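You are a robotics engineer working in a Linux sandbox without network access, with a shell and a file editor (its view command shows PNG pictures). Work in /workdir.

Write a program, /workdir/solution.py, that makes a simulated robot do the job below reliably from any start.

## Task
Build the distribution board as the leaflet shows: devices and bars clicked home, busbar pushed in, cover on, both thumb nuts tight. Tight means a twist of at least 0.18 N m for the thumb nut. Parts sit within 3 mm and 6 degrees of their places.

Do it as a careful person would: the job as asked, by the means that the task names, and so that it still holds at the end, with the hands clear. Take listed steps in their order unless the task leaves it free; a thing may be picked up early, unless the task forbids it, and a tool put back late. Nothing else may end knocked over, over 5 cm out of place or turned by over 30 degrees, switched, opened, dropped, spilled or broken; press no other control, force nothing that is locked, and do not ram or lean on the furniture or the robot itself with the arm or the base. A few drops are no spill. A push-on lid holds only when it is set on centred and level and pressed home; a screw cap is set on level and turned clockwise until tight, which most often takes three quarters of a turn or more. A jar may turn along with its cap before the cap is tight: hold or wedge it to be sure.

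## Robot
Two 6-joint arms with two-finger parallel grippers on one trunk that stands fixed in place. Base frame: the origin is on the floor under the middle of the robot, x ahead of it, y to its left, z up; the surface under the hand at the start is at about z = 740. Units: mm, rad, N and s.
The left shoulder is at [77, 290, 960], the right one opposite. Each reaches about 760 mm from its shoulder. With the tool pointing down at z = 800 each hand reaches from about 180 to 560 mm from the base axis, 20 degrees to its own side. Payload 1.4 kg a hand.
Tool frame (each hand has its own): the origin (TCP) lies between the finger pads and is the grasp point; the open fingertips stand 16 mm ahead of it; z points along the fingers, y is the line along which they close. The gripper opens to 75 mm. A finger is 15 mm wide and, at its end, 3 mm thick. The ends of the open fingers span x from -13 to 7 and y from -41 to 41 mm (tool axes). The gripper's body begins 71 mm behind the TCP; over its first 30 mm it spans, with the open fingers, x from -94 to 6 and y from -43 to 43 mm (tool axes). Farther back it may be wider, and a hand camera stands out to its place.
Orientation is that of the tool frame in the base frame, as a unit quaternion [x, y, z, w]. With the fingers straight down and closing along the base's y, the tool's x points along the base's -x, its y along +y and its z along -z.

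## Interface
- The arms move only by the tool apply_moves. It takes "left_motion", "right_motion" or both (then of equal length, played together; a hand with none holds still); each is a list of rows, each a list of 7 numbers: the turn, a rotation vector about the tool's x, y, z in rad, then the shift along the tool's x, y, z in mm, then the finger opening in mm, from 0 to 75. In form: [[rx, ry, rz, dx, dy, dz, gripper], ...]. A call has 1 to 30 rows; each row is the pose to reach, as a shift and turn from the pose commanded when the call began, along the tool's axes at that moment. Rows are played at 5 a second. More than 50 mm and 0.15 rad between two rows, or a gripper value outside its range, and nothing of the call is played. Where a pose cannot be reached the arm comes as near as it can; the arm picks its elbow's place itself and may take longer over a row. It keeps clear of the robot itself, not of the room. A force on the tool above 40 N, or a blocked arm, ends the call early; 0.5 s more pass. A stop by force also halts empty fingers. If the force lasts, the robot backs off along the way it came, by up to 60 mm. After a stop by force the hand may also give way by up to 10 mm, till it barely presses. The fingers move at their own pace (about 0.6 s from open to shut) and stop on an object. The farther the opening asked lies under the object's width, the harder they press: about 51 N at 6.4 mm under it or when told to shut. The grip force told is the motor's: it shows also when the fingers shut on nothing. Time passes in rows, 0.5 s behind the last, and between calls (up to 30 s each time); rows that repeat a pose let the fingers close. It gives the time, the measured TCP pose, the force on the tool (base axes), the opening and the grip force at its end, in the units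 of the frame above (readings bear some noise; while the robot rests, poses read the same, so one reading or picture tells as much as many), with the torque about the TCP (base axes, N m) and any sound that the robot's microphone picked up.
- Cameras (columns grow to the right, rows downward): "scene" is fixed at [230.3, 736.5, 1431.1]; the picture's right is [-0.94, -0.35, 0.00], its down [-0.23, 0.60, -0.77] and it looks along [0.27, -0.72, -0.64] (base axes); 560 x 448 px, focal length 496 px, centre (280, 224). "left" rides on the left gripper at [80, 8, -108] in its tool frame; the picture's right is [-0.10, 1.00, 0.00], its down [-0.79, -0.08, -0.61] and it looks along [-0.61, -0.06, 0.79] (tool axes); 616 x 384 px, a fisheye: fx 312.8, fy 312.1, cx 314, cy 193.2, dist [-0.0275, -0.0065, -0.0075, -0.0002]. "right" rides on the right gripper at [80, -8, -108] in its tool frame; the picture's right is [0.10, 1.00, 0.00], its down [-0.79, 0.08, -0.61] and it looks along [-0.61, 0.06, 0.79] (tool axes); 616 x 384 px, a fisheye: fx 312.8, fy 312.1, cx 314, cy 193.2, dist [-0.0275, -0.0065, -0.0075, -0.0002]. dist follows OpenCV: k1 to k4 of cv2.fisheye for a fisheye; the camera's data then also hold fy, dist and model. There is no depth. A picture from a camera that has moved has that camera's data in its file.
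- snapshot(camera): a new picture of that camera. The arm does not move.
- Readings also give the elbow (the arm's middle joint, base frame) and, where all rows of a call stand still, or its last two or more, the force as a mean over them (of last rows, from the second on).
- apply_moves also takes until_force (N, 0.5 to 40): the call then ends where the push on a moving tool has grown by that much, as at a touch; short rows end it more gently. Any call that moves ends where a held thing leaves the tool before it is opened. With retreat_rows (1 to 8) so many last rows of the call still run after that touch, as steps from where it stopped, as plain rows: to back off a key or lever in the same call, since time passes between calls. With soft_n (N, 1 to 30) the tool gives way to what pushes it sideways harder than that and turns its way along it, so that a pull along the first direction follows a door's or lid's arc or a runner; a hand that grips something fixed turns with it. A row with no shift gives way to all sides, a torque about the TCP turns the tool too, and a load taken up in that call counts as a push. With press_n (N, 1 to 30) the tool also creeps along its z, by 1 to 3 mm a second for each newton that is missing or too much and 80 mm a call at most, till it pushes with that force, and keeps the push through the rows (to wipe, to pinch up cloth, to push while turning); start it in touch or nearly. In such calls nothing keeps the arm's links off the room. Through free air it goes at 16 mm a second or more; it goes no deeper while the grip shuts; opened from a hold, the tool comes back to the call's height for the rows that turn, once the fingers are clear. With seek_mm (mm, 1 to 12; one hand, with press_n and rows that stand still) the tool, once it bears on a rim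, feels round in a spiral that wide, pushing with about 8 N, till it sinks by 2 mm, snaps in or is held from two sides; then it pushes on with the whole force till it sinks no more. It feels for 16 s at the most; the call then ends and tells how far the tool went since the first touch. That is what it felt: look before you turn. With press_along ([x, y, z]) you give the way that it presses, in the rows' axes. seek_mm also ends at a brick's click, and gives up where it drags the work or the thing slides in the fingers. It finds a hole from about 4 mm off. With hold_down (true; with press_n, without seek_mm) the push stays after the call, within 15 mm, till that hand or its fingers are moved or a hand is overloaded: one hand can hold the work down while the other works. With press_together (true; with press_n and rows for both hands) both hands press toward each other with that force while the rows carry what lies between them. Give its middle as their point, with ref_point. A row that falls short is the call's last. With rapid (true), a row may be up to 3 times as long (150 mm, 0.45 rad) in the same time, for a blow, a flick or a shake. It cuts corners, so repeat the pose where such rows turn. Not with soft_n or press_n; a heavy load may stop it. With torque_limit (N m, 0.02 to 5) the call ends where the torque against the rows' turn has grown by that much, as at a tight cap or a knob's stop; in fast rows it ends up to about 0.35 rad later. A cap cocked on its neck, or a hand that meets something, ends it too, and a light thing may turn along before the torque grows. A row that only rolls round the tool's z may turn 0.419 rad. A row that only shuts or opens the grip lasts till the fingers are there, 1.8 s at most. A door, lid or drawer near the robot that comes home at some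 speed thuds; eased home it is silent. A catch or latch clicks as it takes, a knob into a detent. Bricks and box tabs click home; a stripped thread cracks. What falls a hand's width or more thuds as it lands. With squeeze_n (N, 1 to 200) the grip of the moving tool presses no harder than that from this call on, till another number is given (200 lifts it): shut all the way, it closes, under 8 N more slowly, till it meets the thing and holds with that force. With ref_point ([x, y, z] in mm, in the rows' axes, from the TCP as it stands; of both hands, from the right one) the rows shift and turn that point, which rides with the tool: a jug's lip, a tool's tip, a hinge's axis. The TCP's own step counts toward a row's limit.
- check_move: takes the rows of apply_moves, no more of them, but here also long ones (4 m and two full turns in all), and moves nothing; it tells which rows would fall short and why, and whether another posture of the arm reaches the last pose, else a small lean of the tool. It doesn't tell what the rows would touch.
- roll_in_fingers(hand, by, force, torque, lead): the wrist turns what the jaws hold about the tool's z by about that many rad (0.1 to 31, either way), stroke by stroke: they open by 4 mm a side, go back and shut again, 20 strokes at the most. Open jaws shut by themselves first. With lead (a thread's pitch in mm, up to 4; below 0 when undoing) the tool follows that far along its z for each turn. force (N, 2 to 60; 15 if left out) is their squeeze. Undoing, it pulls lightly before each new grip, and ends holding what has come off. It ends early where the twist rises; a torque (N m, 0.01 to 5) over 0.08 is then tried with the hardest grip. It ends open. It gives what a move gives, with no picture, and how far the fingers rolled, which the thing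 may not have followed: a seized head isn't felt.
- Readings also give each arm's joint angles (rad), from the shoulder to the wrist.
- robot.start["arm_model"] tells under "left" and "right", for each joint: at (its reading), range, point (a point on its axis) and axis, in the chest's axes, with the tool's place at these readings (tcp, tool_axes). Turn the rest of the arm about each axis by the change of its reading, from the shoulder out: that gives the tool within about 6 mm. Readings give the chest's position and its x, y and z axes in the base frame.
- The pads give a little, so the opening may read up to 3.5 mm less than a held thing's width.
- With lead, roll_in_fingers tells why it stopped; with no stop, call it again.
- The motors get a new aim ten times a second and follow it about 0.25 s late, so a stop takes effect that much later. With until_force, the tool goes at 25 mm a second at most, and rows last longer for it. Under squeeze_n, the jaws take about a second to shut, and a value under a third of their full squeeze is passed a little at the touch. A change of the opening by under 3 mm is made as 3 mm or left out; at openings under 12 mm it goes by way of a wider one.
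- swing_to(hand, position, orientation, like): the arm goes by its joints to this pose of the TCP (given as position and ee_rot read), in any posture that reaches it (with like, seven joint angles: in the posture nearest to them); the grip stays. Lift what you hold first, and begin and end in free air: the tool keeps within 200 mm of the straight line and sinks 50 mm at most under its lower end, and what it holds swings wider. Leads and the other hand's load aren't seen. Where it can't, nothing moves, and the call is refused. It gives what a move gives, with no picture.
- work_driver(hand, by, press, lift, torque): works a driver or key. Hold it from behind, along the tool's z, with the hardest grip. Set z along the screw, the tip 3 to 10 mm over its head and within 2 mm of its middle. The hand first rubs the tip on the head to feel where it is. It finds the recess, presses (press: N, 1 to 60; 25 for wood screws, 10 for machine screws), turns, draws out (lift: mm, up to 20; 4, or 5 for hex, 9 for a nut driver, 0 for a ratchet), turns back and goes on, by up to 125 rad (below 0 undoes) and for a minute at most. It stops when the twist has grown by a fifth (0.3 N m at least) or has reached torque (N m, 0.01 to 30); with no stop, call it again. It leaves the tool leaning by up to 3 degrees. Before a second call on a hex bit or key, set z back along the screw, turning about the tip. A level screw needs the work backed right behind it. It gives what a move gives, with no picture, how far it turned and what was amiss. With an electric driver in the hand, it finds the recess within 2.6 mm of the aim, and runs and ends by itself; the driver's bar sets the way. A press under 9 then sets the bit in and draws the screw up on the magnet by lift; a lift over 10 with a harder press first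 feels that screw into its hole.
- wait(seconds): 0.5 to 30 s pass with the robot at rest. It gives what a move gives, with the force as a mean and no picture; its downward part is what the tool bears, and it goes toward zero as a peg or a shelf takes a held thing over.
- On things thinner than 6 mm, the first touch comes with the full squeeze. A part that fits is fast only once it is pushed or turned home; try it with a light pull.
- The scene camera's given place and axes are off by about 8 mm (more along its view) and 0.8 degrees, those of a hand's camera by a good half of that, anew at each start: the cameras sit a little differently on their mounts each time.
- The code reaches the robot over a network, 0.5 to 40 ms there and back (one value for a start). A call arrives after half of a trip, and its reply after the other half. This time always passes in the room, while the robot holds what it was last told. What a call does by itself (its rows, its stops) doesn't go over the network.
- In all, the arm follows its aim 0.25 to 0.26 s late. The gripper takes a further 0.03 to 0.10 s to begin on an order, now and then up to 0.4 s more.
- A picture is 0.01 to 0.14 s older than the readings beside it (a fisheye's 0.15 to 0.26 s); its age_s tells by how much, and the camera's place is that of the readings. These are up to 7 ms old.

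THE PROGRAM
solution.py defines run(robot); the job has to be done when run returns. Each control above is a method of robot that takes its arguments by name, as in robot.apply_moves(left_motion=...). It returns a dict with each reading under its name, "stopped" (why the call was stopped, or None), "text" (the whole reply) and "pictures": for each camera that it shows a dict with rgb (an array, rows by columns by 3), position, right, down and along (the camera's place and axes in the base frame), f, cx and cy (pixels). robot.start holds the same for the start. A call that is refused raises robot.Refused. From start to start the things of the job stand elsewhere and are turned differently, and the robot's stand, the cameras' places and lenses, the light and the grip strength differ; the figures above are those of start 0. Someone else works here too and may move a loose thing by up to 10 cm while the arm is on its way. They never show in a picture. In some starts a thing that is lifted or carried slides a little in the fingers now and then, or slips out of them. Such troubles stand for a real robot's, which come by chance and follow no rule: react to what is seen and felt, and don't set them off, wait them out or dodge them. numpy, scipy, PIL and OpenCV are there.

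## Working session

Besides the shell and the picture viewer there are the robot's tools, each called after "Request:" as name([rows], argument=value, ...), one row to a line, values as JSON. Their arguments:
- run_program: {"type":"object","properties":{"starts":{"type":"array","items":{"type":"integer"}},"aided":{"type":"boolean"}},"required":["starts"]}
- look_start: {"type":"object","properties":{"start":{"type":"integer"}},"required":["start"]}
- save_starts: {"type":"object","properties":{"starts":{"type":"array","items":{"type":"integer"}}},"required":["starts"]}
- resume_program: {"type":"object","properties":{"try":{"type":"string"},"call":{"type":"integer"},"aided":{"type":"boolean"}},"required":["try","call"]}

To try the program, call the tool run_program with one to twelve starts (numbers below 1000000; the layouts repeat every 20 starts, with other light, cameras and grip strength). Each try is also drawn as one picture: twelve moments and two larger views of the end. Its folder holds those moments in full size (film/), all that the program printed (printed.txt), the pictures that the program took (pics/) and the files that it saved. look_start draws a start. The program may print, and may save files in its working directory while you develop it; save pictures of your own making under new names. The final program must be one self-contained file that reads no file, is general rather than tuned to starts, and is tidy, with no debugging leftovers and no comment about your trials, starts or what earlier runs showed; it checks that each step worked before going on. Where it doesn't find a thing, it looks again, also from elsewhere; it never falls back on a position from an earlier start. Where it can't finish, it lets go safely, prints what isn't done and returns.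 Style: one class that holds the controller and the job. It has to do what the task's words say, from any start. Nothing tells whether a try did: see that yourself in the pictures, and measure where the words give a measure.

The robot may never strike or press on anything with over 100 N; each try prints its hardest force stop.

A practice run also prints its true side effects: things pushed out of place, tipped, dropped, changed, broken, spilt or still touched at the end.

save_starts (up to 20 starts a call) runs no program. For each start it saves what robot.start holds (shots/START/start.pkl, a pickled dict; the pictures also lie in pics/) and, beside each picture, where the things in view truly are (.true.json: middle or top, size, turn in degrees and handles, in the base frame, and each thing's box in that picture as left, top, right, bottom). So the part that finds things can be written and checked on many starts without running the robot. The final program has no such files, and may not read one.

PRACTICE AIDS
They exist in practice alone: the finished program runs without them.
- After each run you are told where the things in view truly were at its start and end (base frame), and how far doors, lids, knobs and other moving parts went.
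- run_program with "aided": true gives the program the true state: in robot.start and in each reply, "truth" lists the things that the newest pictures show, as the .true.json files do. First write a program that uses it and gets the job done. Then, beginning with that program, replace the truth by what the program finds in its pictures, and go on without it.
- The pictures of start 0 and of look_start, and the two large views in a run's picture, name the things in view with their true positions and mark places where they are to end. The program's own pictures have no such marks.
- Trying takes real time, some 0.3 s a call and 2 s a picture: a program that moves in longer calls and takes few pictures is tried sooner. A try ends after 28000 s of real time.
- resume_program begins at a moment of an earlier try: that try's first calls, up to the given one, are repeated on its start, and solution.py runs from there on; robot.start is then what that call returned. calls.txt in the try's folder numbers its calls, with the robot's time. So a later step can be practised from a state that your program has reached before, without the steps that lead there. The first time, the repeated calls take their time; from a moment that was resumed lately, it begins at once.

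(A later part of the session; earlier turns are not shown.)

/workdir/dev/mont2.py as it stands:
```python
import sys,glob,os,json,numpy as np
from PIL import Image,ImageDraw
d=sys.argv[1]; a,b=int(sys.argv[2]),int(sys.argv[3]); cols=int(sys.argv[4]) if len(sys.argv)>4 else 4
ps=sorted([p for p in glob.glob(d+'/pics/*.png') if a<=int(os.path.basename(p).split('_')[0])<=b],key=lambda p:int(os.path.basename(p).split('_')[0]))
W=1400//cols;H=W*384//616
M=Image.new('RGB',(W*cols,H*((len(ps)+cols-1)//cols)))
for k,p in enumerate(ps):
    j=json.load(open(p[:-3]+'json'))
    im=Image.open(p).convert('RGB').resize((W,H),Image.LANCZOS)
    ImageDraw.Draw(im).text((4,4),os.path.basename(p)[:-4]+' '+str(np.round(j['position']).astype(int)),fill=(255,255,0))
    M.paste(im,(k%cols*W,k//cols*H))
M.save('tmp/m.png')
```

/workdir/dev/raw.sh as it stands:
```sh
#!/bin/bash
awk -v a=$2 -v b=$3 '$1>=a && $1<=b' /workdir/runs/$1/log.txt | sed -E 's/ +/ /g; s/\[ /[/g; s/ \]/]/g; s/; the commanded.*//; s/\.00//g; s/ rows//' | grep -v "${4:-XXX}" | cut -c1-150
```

View /workdir/tmp/ends.png

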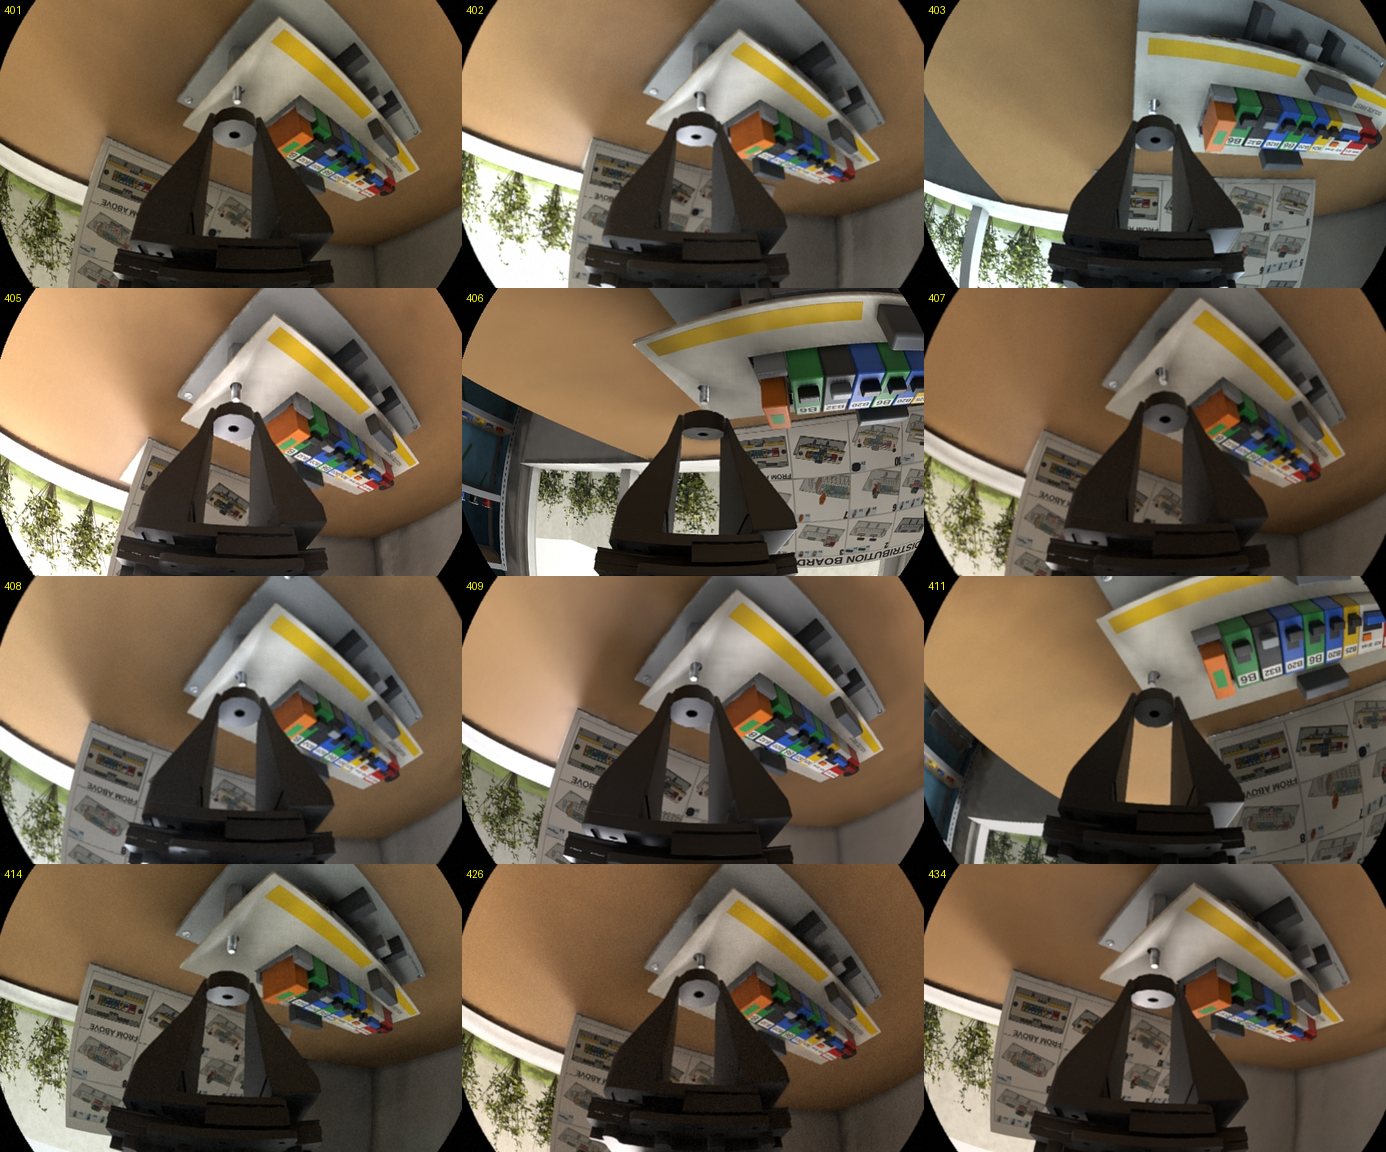

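```bash
cd /workdir && for s in 406 426; do echo "== $s"; n=$(grep -n "LOST earth leakage" runs/054_start$s/log.txt | head -1 | cut -d: -f1); head -$n runs/054_start$s/log.txt | grep -E "PLAN|aim|refit" | tail -4 | cut -c1-170; sed -n "$((n-5)),$((n))p" runs/054_start$s/log.txt | sed -E 's/ +/ /g' | cut -c1-170; tail -n +$n runs/054_start$s/log.txt | grep -m1 "FOUND earth leak"; done; grep -l "LOST earth leakage" runs/0[345]*/log.txt | sed -E 's/runs.(...)_start([0-9]+).*/\1:\2/' | awk -F: '{printf "%s(L%d) ",$0,$2%20}'; echo; ls -d runs/0[345]* | awk -F start '$2%20==6' | tr '\n' ' '
```

```text
== 406
557.1 PLAN earth leakage breaker left 21.39215 w 46.00 lean 45.00 45.00 skew -24 at [667. 271. 758.] [478.75 532.48 757.7 ] real 642 cpu 70
562.1 refit earth leakage breaker 0.81 1.22 169.50 [-0.51 -1.43  1.62] 0.09
566.3 refit earth leakage breaker 0.64 1.04 165.00 [0.69 0.35 1.31] 0.10
566.3 aim 0.56 7.14 1.08
570.4 servo [-2.53 1.36 -2.16] [-0.09 0.27 0.21]
571.1 #462 l 1 rows [631.4 256. 764.7] err [ 0.4 -0.3 2.9] F [-1.6 0.2 1. ] w 56.50 g 0.10 
571.1 servo [0.08 0.29 0.89] [-0.06 -0.08 0.06]
572.2 #463 l 2 rows [631.5 255.8 765. ] err [ 0.5 -0.5 3.2] F [0.2 1. 0.9] w 48.70 g 54.60 
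573.1 #464 l 2 rows [631.5 255.8 765. ] err [ 0.5 -0.5 3.2] F [-0.7 -0.7 0.7] w 48.70 g 55.10 
573.1 LOST earth leakage breaker 48.7 46.00
599.7 FOUND earth leakage breaker [669.54 269.93 757.7 ] [1. 0. 0.] 0.66 1.10
== 426
527.2 PLAN earth leakage breaker left 21.452631 w 46.00 lean 45.00 45.00 skew -24 at [666. 271. 758.] [478.75 532.48 757.7 ] real 606 cpu 63
532.2 refit earth leakage breaker 0.80 1.20 174.00 [-0.44 -1.48  1.27] 0.18
536.5 refit earth leakage breaker 0.56 0.90 164.00 [ 0.51 -0.15  0.38] 0.26
536.5 aim 0.64 7.21 1.62
538.4 servo [-1.01 -0.16 0.23] [-0.36 0.05 -0.13]
539.2 #428 l 1 rows [630.4 256.7 762.8] err [-2. -0.4 -0.4] F [-0.9 0.9 0.3] w 56.10 g 0.00 
539.2 servo [-0.82 0.7 -0.68] [-0.08 -0.03 0.15]
541.0 #429 l 2 rows [631.1 256.4 763.8] err [-1.3 -0.7 0.6] F [-0.4 -0.5 1. ] w 48.70 g 54.60 
542.0 #430 l 2 rows [631.1 256.4 763.7] err [-1.3 -0.7 0.5] F [-0.8 -0.3 0.3] w 48.70 g 55.30 
542.0 LOST earth leakage breaker 48.7 46.00
570.0 FOUND earth leakage breaker [668.07 269.44 757.7 ] [1. 0. 0.] 0.67 1.03
032:225(L5) 033:222(L2) 033:229(L9) 033:236(L16) 039:304(L4) 039:305(L5) 039:306(L6) 039:309(L9) 040:315(L15) 040:321(L1) 048:365(L5) 048:366(L6) 051:382(L2) 054:406(L6) 054:426(L6) 
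runs/030_start106 runs/034_start246 runs/039_start306 runs/046_start326 runs/048_start366 runs/052_start386 runs/054_start406 runs/054_start426 
```

```bash
cd /workdir && cmp solution.py tmp/final_2025.py && echo final && grep -n -E "open\(|pickle|# dev|self\.log|import " solution.py
```

```text
final
1:import functools
2:import itertools
3:from types import SimpleNamespace as Record
5:import cv2
6:import numpy as np
7:from scipy import ndimage
8:from scipy.spatial.transform import Rotation
```

Request:
run_program(starts=[400,404,410,412,413,415,416,417,418,419,454,431])

```text
start 400: the program ran to its end; ended at 1658 s after 1278 calls; force stops 0; side effects: none; picture: runs/055_start400/film.png
truly, at the start (base frame, mm): comb busbar middle [634.0, -9.0, 747.0], turned -99.0 degrees; board cover middle [593.0, -426.0, 751.0], turned 4.0 degrees; main switch middle [457.0, 382.0, 758.0], turned 11.0 degrees; earth leakage breaker middle [328.0, -39.0, 758.0], turned 179.0 degrees; circuit breaker middle [635.0, 300.0, 777.0], turned -114.0 degrees; circuit breaker middle [533.0, 124.0, 777.0], turned -89.0 degrees; circuit breaker middle [350.0, 192.0, 777.0], turned -97.0 degrees; circuit breaker middle [389.0, 286.0, 777.0], turned -90.0 degrees; circuit breaker middle [349.0, 122.0, 777.0], turned -84.0 degrees; circuit breaker middle [495.0, 176.0, 777.0], turned -61.0 degrees; arrester socket middle [341.0, -409.0, 749.0], turned 178.0 degrees; end stop middle [242.0, -192.0, 745.0], turned -166.0 degrees; arrester cartridge middle [332.0, -146.0, 747.0], turned -19.0 degrees; neutral bar middle [546.0, -283.0, 747.0], turned -140.0 degrees; earth bar middle [624.0, 142.0, 747.0], turned 73.0 degrees; thumb nut middle [386.0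, -252.0, 746.0], turned -71.0 degrees
truly, at the end (base frame, mm): comb busbar middle [448.0, -93.0, 776.0], turned -90.0 degrees; board cover middle [495.0, -79.0, 809.0], turned -90.0 degrees; main switch middle [495.0, 6.0, 788.0], turned -90.0 degrees; earth leakage breaker middle [495.0, -30.0, 788.0], turned -90.0 degrees; circuit breaker middle [495.0, -57.0, 788.0], turned -90.0 degrees; circuit breaker middle [495.0, -75.0, 788.0], turned -90.0 degrees; circuit breaker middle [495.0, -147.0, 788.0], turned -90.0 degrees; circuit breaker middle [495.0, -111.0, 788.0], turned -90.0 degrees; circuit breaker middle [495.0, -129.0, 788.0], turned -90.0 degrees; circuit breaker middle [495.0, -93.0, 788.0], turned -90.0 degrees; arrester socket middle [495.0, -165.0, 782.0], turned -90.0 degrees; arrester cartridge middle [495.0, -166.0, 813.0], turned -90.0 degrees; thumb nut middle [495.0, 52.0, 807.0], turned 90.0 degrees; thumb nut middle [495.0, -212.0, 807.0], turned -111.0 degrees; folded orange t-shirt middle [-33.0, 639.0, 769.0], turned 1.0 degrees

start 404: the program ran to its end; ended at 1778 s after 1314 calls; force stops 0; side effects: none; picture: runs/055_start404/film.png
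truly, at the start (base frame, mm): comb busbar middle [616.0, -75.0, 747.0], turned 90.0 degrees; board cover middle [474.0, -458.0, 751.0], turned 18.0 degrees; main switch middle [298.0, 58.0, 758.0], turned -174.0 degrees; earth leakage breaker middle [639.0, 382.0, 758.0], turned 172.0 degrees; circuit breaker middle [598.0, 172.0, 777.0], turned -89.0 degrees; circuit breaker middle [601.0, 120.0, 777.0], turned -71.0 degrees; circuit breaker middle [476.0, 187.0, 777.0], turned -100.0 degrees; circuit breaker middle [351.0, 262.0, 777.0], turned -82.0 degrees; circuit breaker middle [330.0, 217.0, 777.0], turned -89.0 degrees; circuit breaker middle [497.0, 124.0, 777.0], turned -124.0 degrees; arrester socket middle [261.0, -148.0, 749.0], turned -134.0 degrees; end stop middle [343.0, -139.0, 745.0], turned 11.0 degrees; arrester cartridge middle [520.0, -292.0, 747.0], turned 100.0 degrees; neutral bar middle [645.0, -289.0, 747.0], turned 164.0 degrees; earth bar middle [616.0, 225.0, 747.0], turned 171.0 degrees; thumb nut middle [560.0, -243.0, 746.0], turned 14.0 degrees
truly, at the end (base frame, mm): comb busbar middle [448.0, -93.0, 776.0], turned -90.0 degrees; board cover middle [494.0, -79.0, 809.0], turned -90.0 degrees; main switch middle [495.0, 6.0, 788.0], turned -90.0 degrees; earth leakage breaker middle [495.0, -30.0, 788.0], turned -90.0 degrees; circuit breaker middle [495.0, -57.0, 788.0], turned -90.0 degrees; circuit breaker middle [495.0, -111.0, 788.0], turned -90.0 degrees; circuit breaker middle [495.0, -147.0, 788.0], turned -90.0 degrees; circuit breaker middle [495.0, -75.0, 788.0], turned -90.0 degrees; circuit breaker middle [495.0, -129.0, 788.0], turned -90.0 degrees; circuit breaker middle [495.0, -93.0, 788.0], turned -90.0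 degrees; arrester socket middle [495.0, -165.0, 782.0], turned -90.0 degrees; end stop middle [495.0, -179.0, 768.0], turned -90.0 degrees; arrester cartridge middle [495.0, -165.0, 813.0], turned -91.0 degrees; thumb nut middle [495.0, 52.0, 807.0], turned -148.0 degrees; thumb nut middle [495.0, -212.0, 807.0], turned -100.0 degrees

start 410: the program ran to its end; ended at 1674 s after 1319 calls; force stops 0; side effects: none; picture: runs/055_start410/film.png
truly, at the start (base frame, mm): comb busbar middle [625.0, -110.0, 747.0], turned 80.0 degrees; board cover middle [555.0, -367.0, 751.0], turned 0.0 degrees; main switch middle [562.0, 438.0, 758.0], turned -178.0 degrees; earth leakage breaker middle [587.0, 221.0, 777.0], turned -87.0 degrees; circuit breaker middle [581.0, 325.0, 777.0], turned -110.0 degrees; circuit breaker middle [590.0, 150.0, 777.0], turned -97.0 degrees; circuit breaker middle [405.0, 197.0, 777.0], turned -76.0 degrees; circuit breaker middle [419.0, 376.0, 777.0], turned -115.0 degrees; circuit breaker middle [462.0, 320.0, 777.0], turned -92.0 degrees; circuit breaker middle [459.0, 271.0, 777.0], turned -82.0 degrees; arrester socket middle [332.0, -153.0, 749.0], turned -123.0 degrees; end stop middle [422.0, -463.0, 745.0], turned -165.0 degrees; arrester cartridge middle [523.0, -254.0, 747.0], turned 58.0 degrees; neutral bar middle [342.0, -329.0, 747.0], turned -68.0 degrees; earth bar middle [320.0, 73.0, 747.0], turned -139.0 degrees; thumb nut middle [349.0, -11.0, 746.0], turned 53.0 degrees
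truly, at the end (base frame, mm): comb busbar middle [446.0, -42.0, 776.0], turned -92.0 degrees; board cover middle [495.0, -31.0, 809.0], turned -90.0 degrees; main switch middle [495.0, 56.0, 788.0], turned -91.0 degrees; earth leakage breaker middle [495.0, 20.0, 788.0], turned -90.0 degrees; circuit breaker middle [495.0, -7.0, 788.0], turned -90.0 degrees; circuit breaker middle [495.0, -61.0, 788.0], turned -90.0 degrees; circuit breaker middle [495.0, -97.0, 788.0], turned -90.0 degrees; circuit breaker middle [495.0, -25.0, 788.0], turned -90.0 degrees; circuit breaker middle [495.0, -79.0, 788.0], turned -90.0 degrees; circuit breaker middle [495.0, -43.0, 788.0], turned -90.0 degrees; arrester socket middle [495.0, -115.0, 782.0], turned -90.0 degrees; end stop middle [495.0, -129.0, 768.0], turned -90.0 degrees; arrester cartridge middle [495.0, -115.0, 813.0], turned -90.0 degrees; thumb nut middle [495.0, 102.0, 807.0], turned 41.0 degrees; thumb nut middle [495.0, -162.0, 807.0], turned -84.0 degrees

start 412: the program ran to its end; ended at 1977 s after 1480 calls; force stops 0; side effects: none; picture: runs/055_start412/film.png
truly, at the start (base frame, mm): comb busbar middle [638.0, -38.0, 747.0], turned -99.0 degrees; board cover middle [619.0, -477.0, 751.0], turned -13.0 degrees; main switch middle [670.0, 149.0, 758.0], turned -36.0 degrees; earth leakage breaker middle [548.0, 127.0, 777.0], turned -85.0 degrees; circuit breaker middle [441.0, 268.0, 777.0], turned -82.0 degrees; circuit breaker middle [495.0, 73.0, 777.0], turned -96.0 degrees; circuit breaker middle [451.0, 127.0, 777.0], turned -97.0 degrees; circuit breaker middle [347.0, 188.0, 777.0], turned -92.0 degrees; circuit breaker middle [439.0, 186.0, 777.0], turned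 -60.0 degrees; circuit breaker middle [630.0, 63.0, 777.0], turned -76.0 degrees; arrester socket middle [366.0, -186.0, 749.0], turned 108.0 degrees; end stop middle [634.0, -284.0, 745.0], turned 118.0 degrees; arrester cartridge middle [363.0, -98.0, 747.0], turned 3.0 degrees; neutral bar middle [626.0, -196.0, 747.0], turned 59.0 degrees; earth bar middle [302.0, -46.0, 747.0], turned -173.0 degrees; thumb nut middle [568.0, -334.0, 746.0], turned 52.0 degrees
truly, at the end (base frame, mm): comb busbar middle [448.0, -141.0, 776.0], turned -90.0 degrees; board cover middle [495.0, -131.0, 809.0], turned -90.0 degrees; main switch middle [495.0, -44.0, 788.0], turned -90.0 degrees; earth leakage breaker middle [495.0, -80.0, 788.0], turned -90.0 degrees; circuit breaker middle [495.0, -107.0, 788.0], turned -90.0 degrees; circuit breaker middle [495.0, -125.0, 788.0], turned -90.0 degrees; circuit breaker middle [495.0, -143.0, 788.0], turned -90.0 degrees; circuit breaker middle [495.0, -161.0, 788.0], turned -90.0 degrees; circuit breaker middle [495.0, -179.0, 788.0], turned -90.0 degrees; circuit breaker middle [495.0, -197.0, 788.0], turned -90.0 degrees; arrester socket middle [495.0, -215.0, 782.0], turned -90.0 degrees; end stop middle [495.0, -229.0, 768.0], turned -90.0 degrees; arrester cartridge middle [495.0, -215.0, 813.0], turned -91.0 degrees; thumb nut middle [266.0, -291.0, 746.0], turned 71.0 degrees; thumb nut middle [495.0, 2.0, 807.0], turned 19.0 degrees
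Not done: thumb nut

start 413: the program ran to its end; ended at 1774 s after 1325 calls; force stops 0; side effects: none; picture: runs/055_start413/film.png
truly, at the start (base frame, mm): comb busbar middle [616.0, 151.0, 747.0], turned 108.0 degrees; board cover middle [638.0, -362.0, 751.0], turned 159.0 degrees; main switch middle [298.0, -68.0, 758.0], turned -31.0 degrees; earth leakage breaker middle [481.0, 505.0, 758.0], turned 81.0 degrees; circuit breaker middle [612.0, 381.0, 777.0], turned -90.0 degrees; circuit breaker middle [522.0, 244.0, 777.0], turned -87.0 degrees; circuit breaker middle [318.0, 151.0, 777.0], turned -114.0 degrees; circuit breaker middle [499.0, 412.0, 777.0], turned -105.0 degrees; circuit breaker middle [408.0, 259.0, 777.0], turned -55.0 degrees; circuit breaker middle [440.0, 331.0, 777.0], turned -111.0 degrees; arrester socket middle [338.0, 48.0, 749.0], turned -34.0 degrees; end stop middle [611.0, -184.0, 745.0], turned -112.0 degrees; arrester cartridge middle [293.0, -243.0, 747.0], turned -177.0 degrees; neutral bar middle [490.0, -223.0, 747.0], turned -3.0 degrees; earth bar middle [601.0, 308.0, 747.0], turned 180.0 degrees; thumb nut middle [267.0, -157.0, 746.0], turned -124.0 degrees
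truly, at the end (base frame, mm): comb busbar middle [448.0, 7.0, 776.0], turned -90.0 degrees; board cover middle [495.0, 19.0, 809.0], turned -90.0 degrees; main switch middle [495.0, 106.0, 788.0], turned -90.0 degrees; earth leakage breaker middle [495.0, 70.0, 788.0], turned -90.0 degrees; circuit breaker middle [495.0, 43.0, 788.0], turned -90.0 degrees; circuit breaker middle [495.0, 25.0, 788.0], turned -90.0 degrees; circuit breaker middle [495.0, -47.0, 788.0], turned -90.0 degrees; circuit breaker middle [495.0, -11.0, 788.0], turned -90.0 degrees; circuit breaker middle [495.0, -29.0, 788.0], turned -90.0 degrees; circuit breaker middle [495.0, 7.0, 788.0], turned -90.0 degrees; arrester socket middle [495.0, -65.0, 782.0], turned -90.0 degrees; end stop middle [495.0, -79.0, 768.0], turned -90.0 degrees; arrester cartridge middle [495.0, -65.0, 813.0], turned -90.0 degrees; thumb nut middle [495.0, 152.0, 807.0], turned -121.0 degrees; thumb nut middle [495.0, -112.0, 807.0], turned -175.0 degrees

start 415: the program ran to its end; ended at 1717 s after 1290 calls; force stops 0; side effects: none; picture: runs/055_start415/film.png
truly, at the start (base frame, mm): comb busbar middle [619.0, 12.0, 747.0], turned 91.0 degrees; board cover middle [539.0, -370.0, 751.0], turned -153.0 degrees; main switch middle [345.0, 327.0, 758.0], turned -80.0 degrees; earth leakage breaker middle [330.0, 115.0, 758.0], turned -87.0 degrees; circuit breaker middle [593.0, 419.0, 777.0], turned -73.0 degrees; circuit breaker middle [560.0, 242.0, 777.0], turned -89.0 degrees; circuit breaker middle [366.0, 225.0, 777.0], turned -112.0 degrees; circuit breaker middle [391.0, 408.0, 777.0], turned -71.0 degrees; circuit breaker middle [510.0, 280.0, 777.0], turned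 -88.0 degrees; circuit breaker middle [455.0, 340.0, 777.0], turned -109.0 degrees; arrester socket middle [289.0, -74.0, 749.0], turned -80.0 degrees; end stop middle [456.0, -186.0, 745.0], turned 38.0 degrees; arrester cartridge middle [665.0, -19.0, 747.0], turned 174.0 degrees; neutral bar middle [360.0, 19.0, 747.0], turned -101.0 degrees; earth bar middle [483.0, 427.0, 747.0], turned -129.0 degrees; thumb nut middle [708.0, -182.0, 746.0], turned 163.0 degrees
truly, at the end (base frame, mm): comb busbar middle [448.0, 5.0, 776.0], turned -90.0 degrees; board cover middle [495.0, 21.0, 809.0], turned -90.0 degrees; main switch middle [495.0, 106.0, 788.0], turned -90.0 degrees; earth leakage breaker middle [495.0, 70.0, 788.0], turned -90.0 degrees; circuit breaker middle [495.0, 43.0, 788.0], turned -90.0 degrees; circuit breaker middle [495.0, 25.0, 788.0], turned -90.0 degrees; circuit breaker middle [495.0, 7.0, 788.0], turned -90.0 degrees; circuit breaker middle [495.0, -11.0, 788.0], turned -90.0 degrees; circuit breaker middle [495.0, -29.0, 788.0], turned -90.0 degrees; circuit breaker middle [495.0, -47.0, 788.0], turned -90.0 degrees; arrester socket middle [495.0, -65.0, 782.0], turned -90.0 degrees; end stop middle [495.0, -79.0, 768.0], turned -90.0 degrees; arrester cartridge middle [495.0, -65.0, 813.0], turned -90.0 degrees; thumb nut middle [495.0, -112.0, 807.0], turned 105.0 degrees; thumb nut middle [495.0, 152.0, 807.0], turned 179.0 degrees; folded orange t-shirt middle [-33.0, 739.0, 769.0], turned 1.0 degrees

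start 416: the program ran to its end; ended at 1857 s after 1373 calls; force stops 0; side effects: none; picture: runs/055_start416/film.png
truly, at the start (base frame, mm): comb busbar middle [639.0, -3.0, 747.0], turned 95.0 degrees; board cover middle [676.0, -373.0, 751.0], turned 179.0 degrees; main switch middle [482.0, 407.0, 758.0], turned 59.0 degrees; earth leakage breaker middle [739.0, 217.0, 758.0], turned -2.0 degrees; circuit breaker middle [652.0, 316.0, 777.0], turned -70.0 degrees; circuit breaker middle [608.0, 182.0, 777.0], turned -109.0 degrees; circuit breaker middle [540.0, 231.0, 777.0], turned -93.0 degrees; circuit breaker middle [391.0, 233.0, 777.0], turned -97.0 degrees; circuit breaker middle [388.0, 301.0, 777.0], turned -73.0 degrees; circuit breaker middle [508.0, 291.0, 777.0], turned -80.0 degrees; arrester socket middle [596.0, -229.0, 749.0], turned -5.0 degrees; end stop middle [219.0, -119.0, 745.0], turned 112.0 degrees; arrester cartridge middle [369.0, -55.0, 747.0], turned -174.0 degrees; neutral bar middle [349.0, -322.0, 747.0], turned 140.0 degrees; earth bar middle [377.0, 9.0, 747.0], turned 98.0 degrees; thumb nut middle [486.0, -352.0, 746.0], turned 120.0 degrees
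truly, at the end (base frame, mm): comb busbar middle [448.0, -44.0, 776.0], turned -90.0 degrees; board cover middle [495.0, -29.0, 809.0], turned -90.0 degrees; main switch middle [495.0, 56.0, 788.0], turned -90.0 degrees; earth leakage breaker middle [495.0, 20.0, 788.0], turned -90.0 degrees; circuit breaker middle [495.0, -7.0, 788.0], turned -90.0 degrees; circuit breaker middle [495.0, -61.0, 788.0], turned -90.0 degrees; circuit breaker middle [495.0, -43.0, 788.0], turned -90.0 degrees; circuit breaker middle [495.0, -25.0, 788.0], turned -91.0 degrees; circuit breaker middle [495.0, -79.0, 788.0], turned -90.0 degrees; circuit breaker middle [495.0, -97.0, 788.0], turned -90.0 degrees; arrester socket middle [495.0, -115.0, 782.0], turned -90.0 degrees; end stop middle [495.0, -129.0, 768.0], turned -90.0 degrees; arrester cartridge middle [495.0, -115.0, 813.0], turned -90.0 degrees; thumb nut middle [495.0, -162.0, 807.0], turned 123.0 degrees; thumb nut middle [495.0, 102.0, 807.0], turned 175.0 degrees; folded orange t-shirt middle [-33.0, 689.0, 769.0], turned 1.0 degrees

start 417: the program ran to its end; ended at 1692 s after 1317 calls; force stops 0; side effects: none; picture: runs/055_start417/film.png
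truly, at the start (base frame, mm): comb busbar middle [647.0, -52.0, 747.0], turned 88.0 degrees; board cover middle [629.0, -413.0, 751.0], turned -174.0 degrees; main switch middle [339.0, 234.0, 758.0], turned 60.0 degrees; earth leakage breaker middle [328.0, 106.0, 758.0], turned -50.0 degrees; circuit breaker middle [543.0, 230.0, 777.0], turned -111.0 degrees; circuit breaker middle [469.0, 162.0, 777.0], turned -92.0 degrees; circuit breaker middle [447.0, 230.0, 777.0], turned -90.0 degrees; circuit breaker middle [438.0, 328.0, 777.0], turned -78.0 degrees; circuit breaker middle [447.0, 280.0, 777.0], turned -90.0 degrees; circuit breaker middle [575.0, 295.0, 777.0], turned -106.0 degrees; arrester socket middle [318.0, -155.0, 749.0], turned -67.0 degrees; end stop middle [494.0, -248.0, 745.0], turned 147.0 degrees; arrester cartridge middle [429.0, -305.0, 747.0], turned 82.0 degrees; neutral bar middle [578.0, -241.0, 747.0], turned 17.0 degrees; earth bar middle [602.0, 154.0, 747.0], turned -45.0 degrees; thumb nut middle [332.0, -25.0, 746.0], turned 106.0 degrees
truly, at the end (base frame, mm): comb busbar middle [448.0, -42.0, 776.0], turned -90.0 degrees; board cover middle [495.0, -30.0, 809.0], turned -91.0 degrees; main switch middle [495.0, 56.0, 788.0], turned -90.0 degrees; earth leakage breaker middle [495.0, 20.0, 788.0], turned -90.0 degrees; circuit breaker middle [495.0, -7.0, 788.0], turned -90.0 degrees; circuit breaker middle [495.0, -25.0, 788.0], turned -90.0 degrees; circuit breaker middle [495.0, -43.0, 788.0], turned -90.0 degrees; circuit breaker middle [495.0, -61.0, 788.0], turned -90.0 degrees; circuit breaker middle [495.0, -79.0, 788.0], turned -90.0 degrees; circuit breaker middle [495.0, -97.0, 788.0], turned -90.0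 degrees; arrester socket middle [495.0, -115.0, 782.0], turned -90.0 degrees; end stop middle [495.0, -129.0, 768.0], turned -90.0 degrees; arrester cartridge middle [495.0, -115.0, 813.0], turned -90.0 degrees; neutral bar middle [559.0, 25.0, 759.0], turned 90.0 degrees; thumb nut middle [495.0, 102.0, 807.0], turned 77.0 degrees; thumb nut middle [495.0, -162.0, 807.0], turned -161.0 degrees

start 418: the program ran to its end; ended at 1774 s after 1315 calls; force stops 1, the hardest at 40 N; side effects: none; picture: runs/055_start418/film.png
truly, at the start (base frame, mm): comb busbar middle [584.0, -251.0, 747.0], turned 44.0 degrees; board cover middle [439.0, -427.0, 751.0], turned 12.0 degrees; main switch middle [335.0, 62.0, 758.0], turned 133.0 degrees; earth leakage breaker middle [295.0, 236.0, 758.0], turned 53.0 degrees; circuit breaker middle [580.0, 268.0, 777.0], turned -91.0 degrees; circuit breaker middle [541.0, 131.0, 777.0], turned -123.0 degrees; circuit breaker middle [446.0, 121.0, 777.0], turned -119.0 degrees; circuit breaker middle [448.0, 322.0, 777.0], turned -101.0 degrees; circuit breaker middle [417.0, 240.0, 777.0], turned -117.0 degrees; circuit breaker middle [601.0, 184.0, 777.0], turned -90.0 degrees; arrester socket middle [312.0, -69.0, 749.0], turned -119.0 degrees; end stop middle [262.0, -176.0, 745.0], turned -144.0 degrees; arrester cartridge middle [380.0, -270.0, 747.0], turned -173.0 degrees; neutral bar middle [693.0, -245.0, 747.0], turned -179.0 degrees; earth bar middle [677.0, 320.0, 747.0], turned -31.0 degrees; thumb nut middle [354.0, -180.0, 746.0], turned -87.0 degrees
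truly, at the end (base frame, mm): comb busbar middle [448.0, -95.0, 776.0], turned -90.0 degrees; board cover middle [496.0, -81.0, 809.0], turned -90.0 degrees; main switch middle [495.0, 6.0, 788.0], turned -90.0 degrees; earth leakage breaker middle [495.0, -30.0, 788.0], turned -90.0 degrees; circuit breaker middle [495.0, -57.0, 788.0], turned -90.0 degrees; circuit breaker middle [495.0, -111.0, 788.0], turned -90.0 degrees; circuit breaker middle [495.0, -93.0, 788.0], turned -90.0 degrees; circuit breaker middle [495.0, -75.0, 788.0], turned -90.0 degrees; circuit breaker middle [495.0, -129.0, 788.0], turned -90.0 degrees; circuit breaker middle [495.0, -147.0, 788.0], turned -90.0 degrees; arrester socket middle [495.0, -165.0, 782.0], turned -90.0 degrees; end stop middle [495.0, -179.0, 768.0], turned -90.0 degrees; arrester cartridge middle [495.0, -166.0, 813.0], turned -90.0 degrees; thumb nut middle [495.0, 52.0, 807.0], turned -94.0 degrees; thumb nut middle [495.0, -212.0, 807.0], turned -116.0 degrees; folded orange t-shirt middle [-33.0, 639.0, 769.0], turned 1.0 degrees

start 419: the program ran to its end; ended at 1615 s after 1252 calls; force stops 0; side effects: none; picture: runs/055_start419/film.png
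truly, at the start (base frame, mm): comb busbar middle [357.0, -91.0, 747.0], turned 136.0 degrees; board cover middle [443.0, -417.0, 751.0], turned -2.0 degrees; main switch middle [320.0, 33.0, 758.0], turned 164.0 degrees; earth leakage breaker middle [641.0, 60.0, 777.0], turned 1.0 degrees; circuit breaker middle [554.0, 227.0, 777.0], turned -112.0 degrees; circuit breaker middle [545.0, 158.0, 777.0], turned -102.0 degrees; circuit breaker middle [444.0, 154.0, 777.0], turned -100.0 degrees; circuit breaker middle [461.0, 359.0, 777.0], turned -126.0 degrees; circuit breaker middle [332.0, 287.0, 777.0], turned -116.0 degrees; circuit breaker middle [557.0, 325.0, 777.0], turned -110.0 degrees; arrester socket middle [379.0, -184.0, 749.0], turned -141.0 degrees; end stop middle [271.0, -212.0, 745.0], turned 71.0 degrees; arrester cartridge middle [635.0, -23.0, 747.0], turned 24.0 degrees; neutral bar middle [620.0, -193.0, 747.0], turned 52.0 degrees; earth bar middle [645.0, 344.0, 747.0], turned 99.0 degrees; thumb nut middle [443.0, -270.0, 746.0], turned 32.0 degrees
truly, at the end (base frame, mm): comb busbar middle [448.0, -43.0, 776.0], turned -90.0 degrees; board cover middle [495.0, -31.0, 809.0], turned -91.0 degrees; main switch middle [495.0, 56.0, 788.0], turned -90.0 degrees; earth leakage breaker middle [495.0, 20.0, 788.0], turned -90.0 degrees; circuit breaker middle [495.0, -7.0, 788.0], turned -90.0 degrees; circuit breaker middle [495.0, -25.0, 788.0], turned -90.0 degrees; circuit breaker middle [495.0, -43.0, 788.0], turned -90.0 degrees; circuit breaker middle [495.0, -61.0, 788.0], turned -90.0 degrees; circuit breaker middle [495.0, -79.0, 788.0], turned -90.0 degrees; circuit breaker middle [495.0, -97.0, 788.0], turned -90.0 degrees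; arrester socket middle [495.0, -115.0, 782.0], turned -90.0 degrees; end stop middle [495.0, -129.0, 768.0], turned -90.0 degrees; arrester cartridge middle [495.0, -116.0, 814.0], turned -91.0 degrees; thumb nut middle [495.0, 102.0, 807.0], turned 152.0 degrees; thumb nut middle [495.0, -162.0, 807.0], turned -129.0 degrees

start 454: the program ran to its end; ended at 1686 s after 1262 calls; force stops 0; side effects: none; picture: runs/055_start454/film.png
truly, at the start (base frame, mm): comb busbar middle [668.0, 24.0, 747.0], turned 93.0 degrees; board cover middle [456.0, -391.0, 751.0], turned 6.0 degrees; main switch middle [649.0, 227.0, 758.0], turned 17.0 degrees; earth leakage breaker middle [465.0, 508.0, 758.0], turned 62.0 degrees; circuit breaker middle [660.0, 337.0, 777.0], turned -89.0 degrees; circuit breaker middle [512.0, 229.0, 777.0], turned -68.0 degrees; circuit breaker middle [330.0, 249.0, 777.0], turned -106.0 degrees; circuit breaker middle [552.0, 401.0, 777.0], turned -124.0 degrees; circuit breaker middle [464.0, 308.0, 777.0], turned -86.0 degrees; circuit breaker middle [542.0, 347.0, 777.0], turned -89.0 degrees; arrester socket middle [304.0, -7.0, 749.0], turned -88.0 degrees; end stop middle [387.0, -84.0, 745.0], turned -177.0 degrees; arrester cartridge middle [460.0, -254.0, 747.0], turned 131.0 degrees; neutral bar middle [317.0, -156.0, 747.0], turned 29.0 degrees; earth bar middle [385.0, 76.0, 747.0], turned 85.0 degrees; thumb nut middle [276.0, -96.0, 746.0], turned -130.0 degrees
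truly, at the end (base frame, mm): comb busbar middle [448.0, 8.0, 776.0], turned -90.0 degrees; board cover middle [496.0, 21.0, 809.0], turned -90.0 degrees; main switch middle [495.0, 106.0, 788.0], turned -90.0 degrees; earth leakage breaker middle [495.0, 70.0, 788.0], turned -90.0 degrees; circuit breaker middle [495.0, 43.0, 788.0], turned -90.0 degrees; circuit breaker middle [495.0, 25.0, 788.0], turned -90.0 degrees; circuit breaker middle [495.0, -47.0, 788.0], turned -90.0 degrees; circuit breaker middle [495.0, -11.0, 788.0], turned -90.0 degrees; circuit breaker middle [495.0, -29.0, 788.0], turned -90.0 degrees; circuit breaker middle [495.0, 7.0, 788.0], turned -90.0 degrees; arrester socket middle [495.0, -65.0, 782.0], turned -90.0 degrees; end stop middle [495.0, -79.0, 768.0], turned -91.0 degrees; arrester cartridge middle [495.0, -65.0, 813.0], turned -90.0 degrees; thumb nut middle [495.0, 152.0, 807.0], turned -118.0 degrees; thumb nut middle [495.0, -112.0, 807.0], turned -59.0 degrees

start 431: the program ran to its end; ended at 2063 s after 1529 calls; force stops 0; side effects: none; picture: runs/055_start431/film.png
truly, at the start (base frame, mm): comb busbar middle [661.0, -84.0, 747.0], turned 91.0 degrees; board cover middle [656.0, -487.0, 751.0], turned 0.0 degrees; main switch middle [533.0, 364.0, 758.0], turned 118.0 degrees; earth leakage breaker middle [709.0, 340.0, 758.0], turned -179.0 degrees; circuit breaker middle [627.0, 269.0, 777.0], turned -92.0 degrees; circuit breaker middle [604.0, 161.0, 777.0], turned -82.0 degrees; circuit breaker middle [480.0, 153.0, 777.0], turned -99.0 degrees; circuit breaker middle [369.0, 209.0, 777.0], turned -91.0 degrees; circuit breaker middle [473.0, 219.0, 777.0], turned -93.0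 degrees; circuit breaker middle [529.0, 278.0, 777.0], turned -104.0 degrees; arrester socket middle [418.0, -82.0, 749.0], turned -168.0 degrees; end stop middle [385.0, 62.0, 745.0], turned 62.0 degrees; arrester cartridge middle [456.0, -323.0, 747.0], turned 5.0 degrees; neutral bar middle [629.0, -267.0, 747.0], turned -156.0 degrees; earth bar middle [292.0, 120.0, 747.0], turned -91.0 degrees; thumb nut middle [347.0, -200.0, 746.0], turned 179.0 degrees
truly, at the end (base frame, mm): comb busbar middle [498.0, -93.0, 776.0], turned -90.0 degrees; board cover middle [545.0, -79.0, 809.0], turned -90.0 degrees; main switch middle [545.0, 6.0, 788.0], turned -90.0 degrees; earth leakage breaker middle [545.0, -30.0, 788.0], turned -90.0 degrees; circuit breaker middle [545.0, -57.0, 788.0], turned -90.0 degrees; circuit breaker middle [545.0, -111.0, 788.0], turned -90.0 degrees; circuit breaker middle [545.0, -93.0, 788.0], turned -90.0 degrees; circuit breaker middle [545.0, -75.0, 788.0], turned -90.0 degrees; circuit breaker middle [545.0, -129.0, 788.0], turned -90.0 degrees; circuit breaker middle [545.0, -147.0, 788.0], turned -90.0 degrees; arrester socket middle [545.0, -165.0, 782.0], turned -90.0 degrees; end stop middle [545.0, -179.0, 768.0], turned -90.0 degrees; arrester cartridge middle [545.0, -165.0, 813.0], turned -90.0 degrees; thumb nut middle [545.0, 52.0, 807.0], turned 155.0 degrees; thumb nut middle [545.0, -212.0, 807.0], turned 58.0 degrees
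```

```bash
cd /workdir
wc -l runs/055_start412/calls.txt; ls runs/055_start412/pics/*.png | awk -F/ '{print $NF}' | sort -n | tail -42 | sed 's/.png//' | tr '\n' ' '; python - <<'E'
import glob,os
ps=sorted(int(os.path.basename(p).split('_')[0]) for p in glob.glob('/workdir/runs/055_start412/pics/*.png'))
os.system('python dev/mont2.py runs/055_start412 %d %d 6'%(ps[-36],ps[-1]))
E
cat src/q_nuts.py
```

```text
1480 runs/055_start412/calls.txt
1398_right 1401_right 1404_right 1411_right 1414_right 1418_right 1421_right 1424_right 1427_right 1430_right 1438_right 1441_right 1444_right 1447_right 1450_right 1453_right 1457_right 1460_right 1463_right 1466_right 1469_right 1472_right 1476_right 1483_right 1486_right 1489_right 1492_right 1495_right 1498_right 1501_right 1509_right 1512_right 1515_right 1518_right 1522_right 1526_left 1530_left 1533_left 1536_left 1540_left 1543_left 1547_left     # ---- thumb nuts

    def find_stud(self, arm, seat):
        """Feels the held nut onto its stud; tells whether it sank.

        The camera errs mostly along its line of sight, so the height of a touch also tells the error sideways."""
        sight = inverse(seat)[:3, :3] @ (seat[:3, 3] + STUD_TOP * Z - (self.tool(arm) @ arm.mount)[:3, 3])
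        slant = sight[:2] / sight[2]

        def place():
            return (inverse(seat) @ self.pose(arm))[:3, 3]

        def touch(spot, height):
            self.glide(arm, seat @ shift(*place()[:2], height + 7))
            self.settle(arm, seat @ shift(*spot, height + 6), 0.9, tries=5)
            self.servo(arm, seat @ shift(*spot, height + 2))
            self.push(arm, seat @ shift(*spot, height - 3), -2 * Z)
            return place()[2]

        # Of two touches this far apart, at least one meets the stud's top rather than the hole.
        top = max(touch(unit(slant)[::-1] * (aside, -aside), STUD_TOP) for aside in (3, -3))
        centre = slant * (top + FLEX - STUD_TOP)
        self.log("NUT top", top, centre)  # dev
        for attempt in range(4 if abs(top - STUD_TOP) < 8 else 0):
            touch(centre, top)
            drag = 1.0
            for count in range(10 + 5 * attempt):
                miss = place() - (*centre, top)
                self.log("  chord", count, miss, drag)  # dev
                if miss[2] < -1.8 or np.linalg.norm(miss[:2]) > 5.5:
                    break
                spot = centre + min(1.2 + 0.25 * count, 3.5) * np.array([np.cos(2.4 * count), np.sin(2.4 * count)])
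                way = unit(spot - place()[:2])
                self.push(arm, seat @ shift(*spot, top), seat[:3, :3] @ np.r_[drag * way, -2.5], step=6.0)
                drag = np.clip(drag + 0.25 * (spot - place()[:2]) @ way, 0, 4.5)
            self.push(arm, seat @ shift(*place()[:2], top - 6), -4 * Z)
            if 4.5 < top - place()[2] < 9 and np.linalg.norm(place()[:2] - centre) < 9:
                self.push(arm, self.pose(arm), -Z)
                return True
        return False

    def stroke_ends(self, arm, seat):
        """How far, in degrees, the hand may turn about a stud: counterclockwise and clockwise.
        A nearly stretched arm strays from its aim, so the elbow stays well bent."""
        solids, elbow = self.obstacles(), min(self.angles(arm)[2] - 0.1, 0.6)

        def free(degrees):
            tool = seat @ turn(Z, degrees) @ centred(arm.grip)
            return (slack_at(arm, tool) > 0.06 and motor_angles(arm.chain, arm.errors, tool)[2] > elbow
                    and np.isfinite(self.room_cost(arm, tool, arm.width, solids)))

        return [[0, *itertools.takewhile(free, range(0, 48 * step, step))][-1] for step in (5, -5)]

    def sweep(self, arm, seat, start, end, force=0):
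        """Rows that turn the hand about a stud, bearing down on it."""
        return [self.bearing(arm, seat @ turn(Z, degrees), -force * Z)
                for degrees in np.linspace(start, end, int(abs(end - start) / 7.5) + 2)]

    def grip_anew(self, arm, seat, start):
        """Lets go of a nut on its stud, turns the hand back and grips again; after a miss, less far back."""
        nut, end, rest = arm.held, arm.spin, self.sweep(arm, seat, arm.spin, arm.spin)
        arm.grip = centred(arm.grip)
        for quarters in range(4):
            back = self.sweep(arm, seat, arm.spin, spin := start + (end - start) * quarters // 4)
            openings = [0] * len(rest) + [arm.width + SPARE] * (len(back) + 2) + [0] * 3
            arm.held = None
            self.play(arm, rest + back[:1] + back + back[-1:] * 4, openings)
            arm.held, arm.spin, rest = nut, spin, []
            if not self.slipped(arm):
                break
            self.log("NUT MISSED", quarters)  # dev

    def turn_nut(self, arm, seat, start, end):
        """Turns the held nut in strokes between two angles, as far as a thread goes; tells whether it resists."""
        way, torque = np.sign(end - start), 0
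        while self.holding(arm) and torque < TIGHT and -180 < self.turned < THREAD:
            if arm.spin == end:
                self.grip_anew(arm, seat, start)
            else:
                step = way * min(abs(end - arm.spin), 3 if torque > 0.22 else 10 if self.turned > 5.5 * 360 else 52)
                self.play(arm, self.sweep(arm, seat, arm.spin, arm.spin + step, 3)[1:], 0)
                arm.spin, self.turned = arm.spin + step, self.turned - step
                torque = -way * self.read(arm, "ft_torque")[2]
                self.log("NUT step", self.turned, arm.spin, untwist(inverse(seat @ turn(Z, arm.spin)) @ self.pose(arm))[[0,1,2,5]] * [1,1,1,57.3], torque, self.read(arm, "width"), self.probe(arm, seat))  # dev
        return arm.held is not None and torque >= TIGHT

    def screw_down(self, arm, seat):
        """Turns down the held nut, which sits on its stud; tells whether it is tight. One that jams is taken off."""
        nut, arm.grip, arm.spin = arm.held, inverse(seat) @ self.tool(arm), 0
        start, end = self.stroke_ends(arm, seat)
        start -= (start - end) % 45 * (start - end > 45)
        self.log("NUT ends", start, end)  # dev
        if start - end > 15 and self.turn_nut(arm, seat, start, end):
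            if self.turned > THREAD / 2:
                self.let_go(arm)
                return True
            self.turn_nut(arm, seat, end, start)
        if arm.held and 0 < self.turned < THREAD:
            self.let_go(arm)
            self.lose(nut)
        elif arm.held:
            self.turned = 0
            self.glide(arm, shift(z=18) @ self.pose(arm))
        return False

    def screw_on(self, arm, seat):
        """Puts the held nut on its stud and turns it down; tells whether it is tight."""
        self.turned = 0
        if self.find_stud(arm, seat):
            return self.screw_down(arm, seat)
        self.glide(arm, shift(z=18) @ self.pose(arm))
        return False

    def on_stud(self, part):
        """Whether a loose part is a nut that sits on the stud whose turn it is."""
        sort, seat = LEAFLET[len(self.mounted)]
        place = inverse(self.board @ seat) @ part.pose
        return part.sort is sort is NUT and np.linalg.norm(place[:2, 3]) < 7 and place[2, 3] < STUD_TOP - 2

    def finish_nut(self, nut):
        """Goes on with a nut that sits on its stud; tells whether a hand can reach it."""
        move = self.plan(nut, self.seat_of(nut))
        self.log("RESUME NUT", move.cost, move.place is None, self.turned, (inverse(self.board @ move.seat) @ nut.pose)[:3, 3])  # dev
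        if np.isfinite(move.cost) and self.pick(nut, move, lift=0):
            seat = self.board @ move.seat
            if self.screw_down(move.arm, shift(*(self.pose(move.arm) - seat)[:2, 3]) @ seat):
                self.tick_off(nut, move.seat)
        return np.isfinite(move.cost)
```

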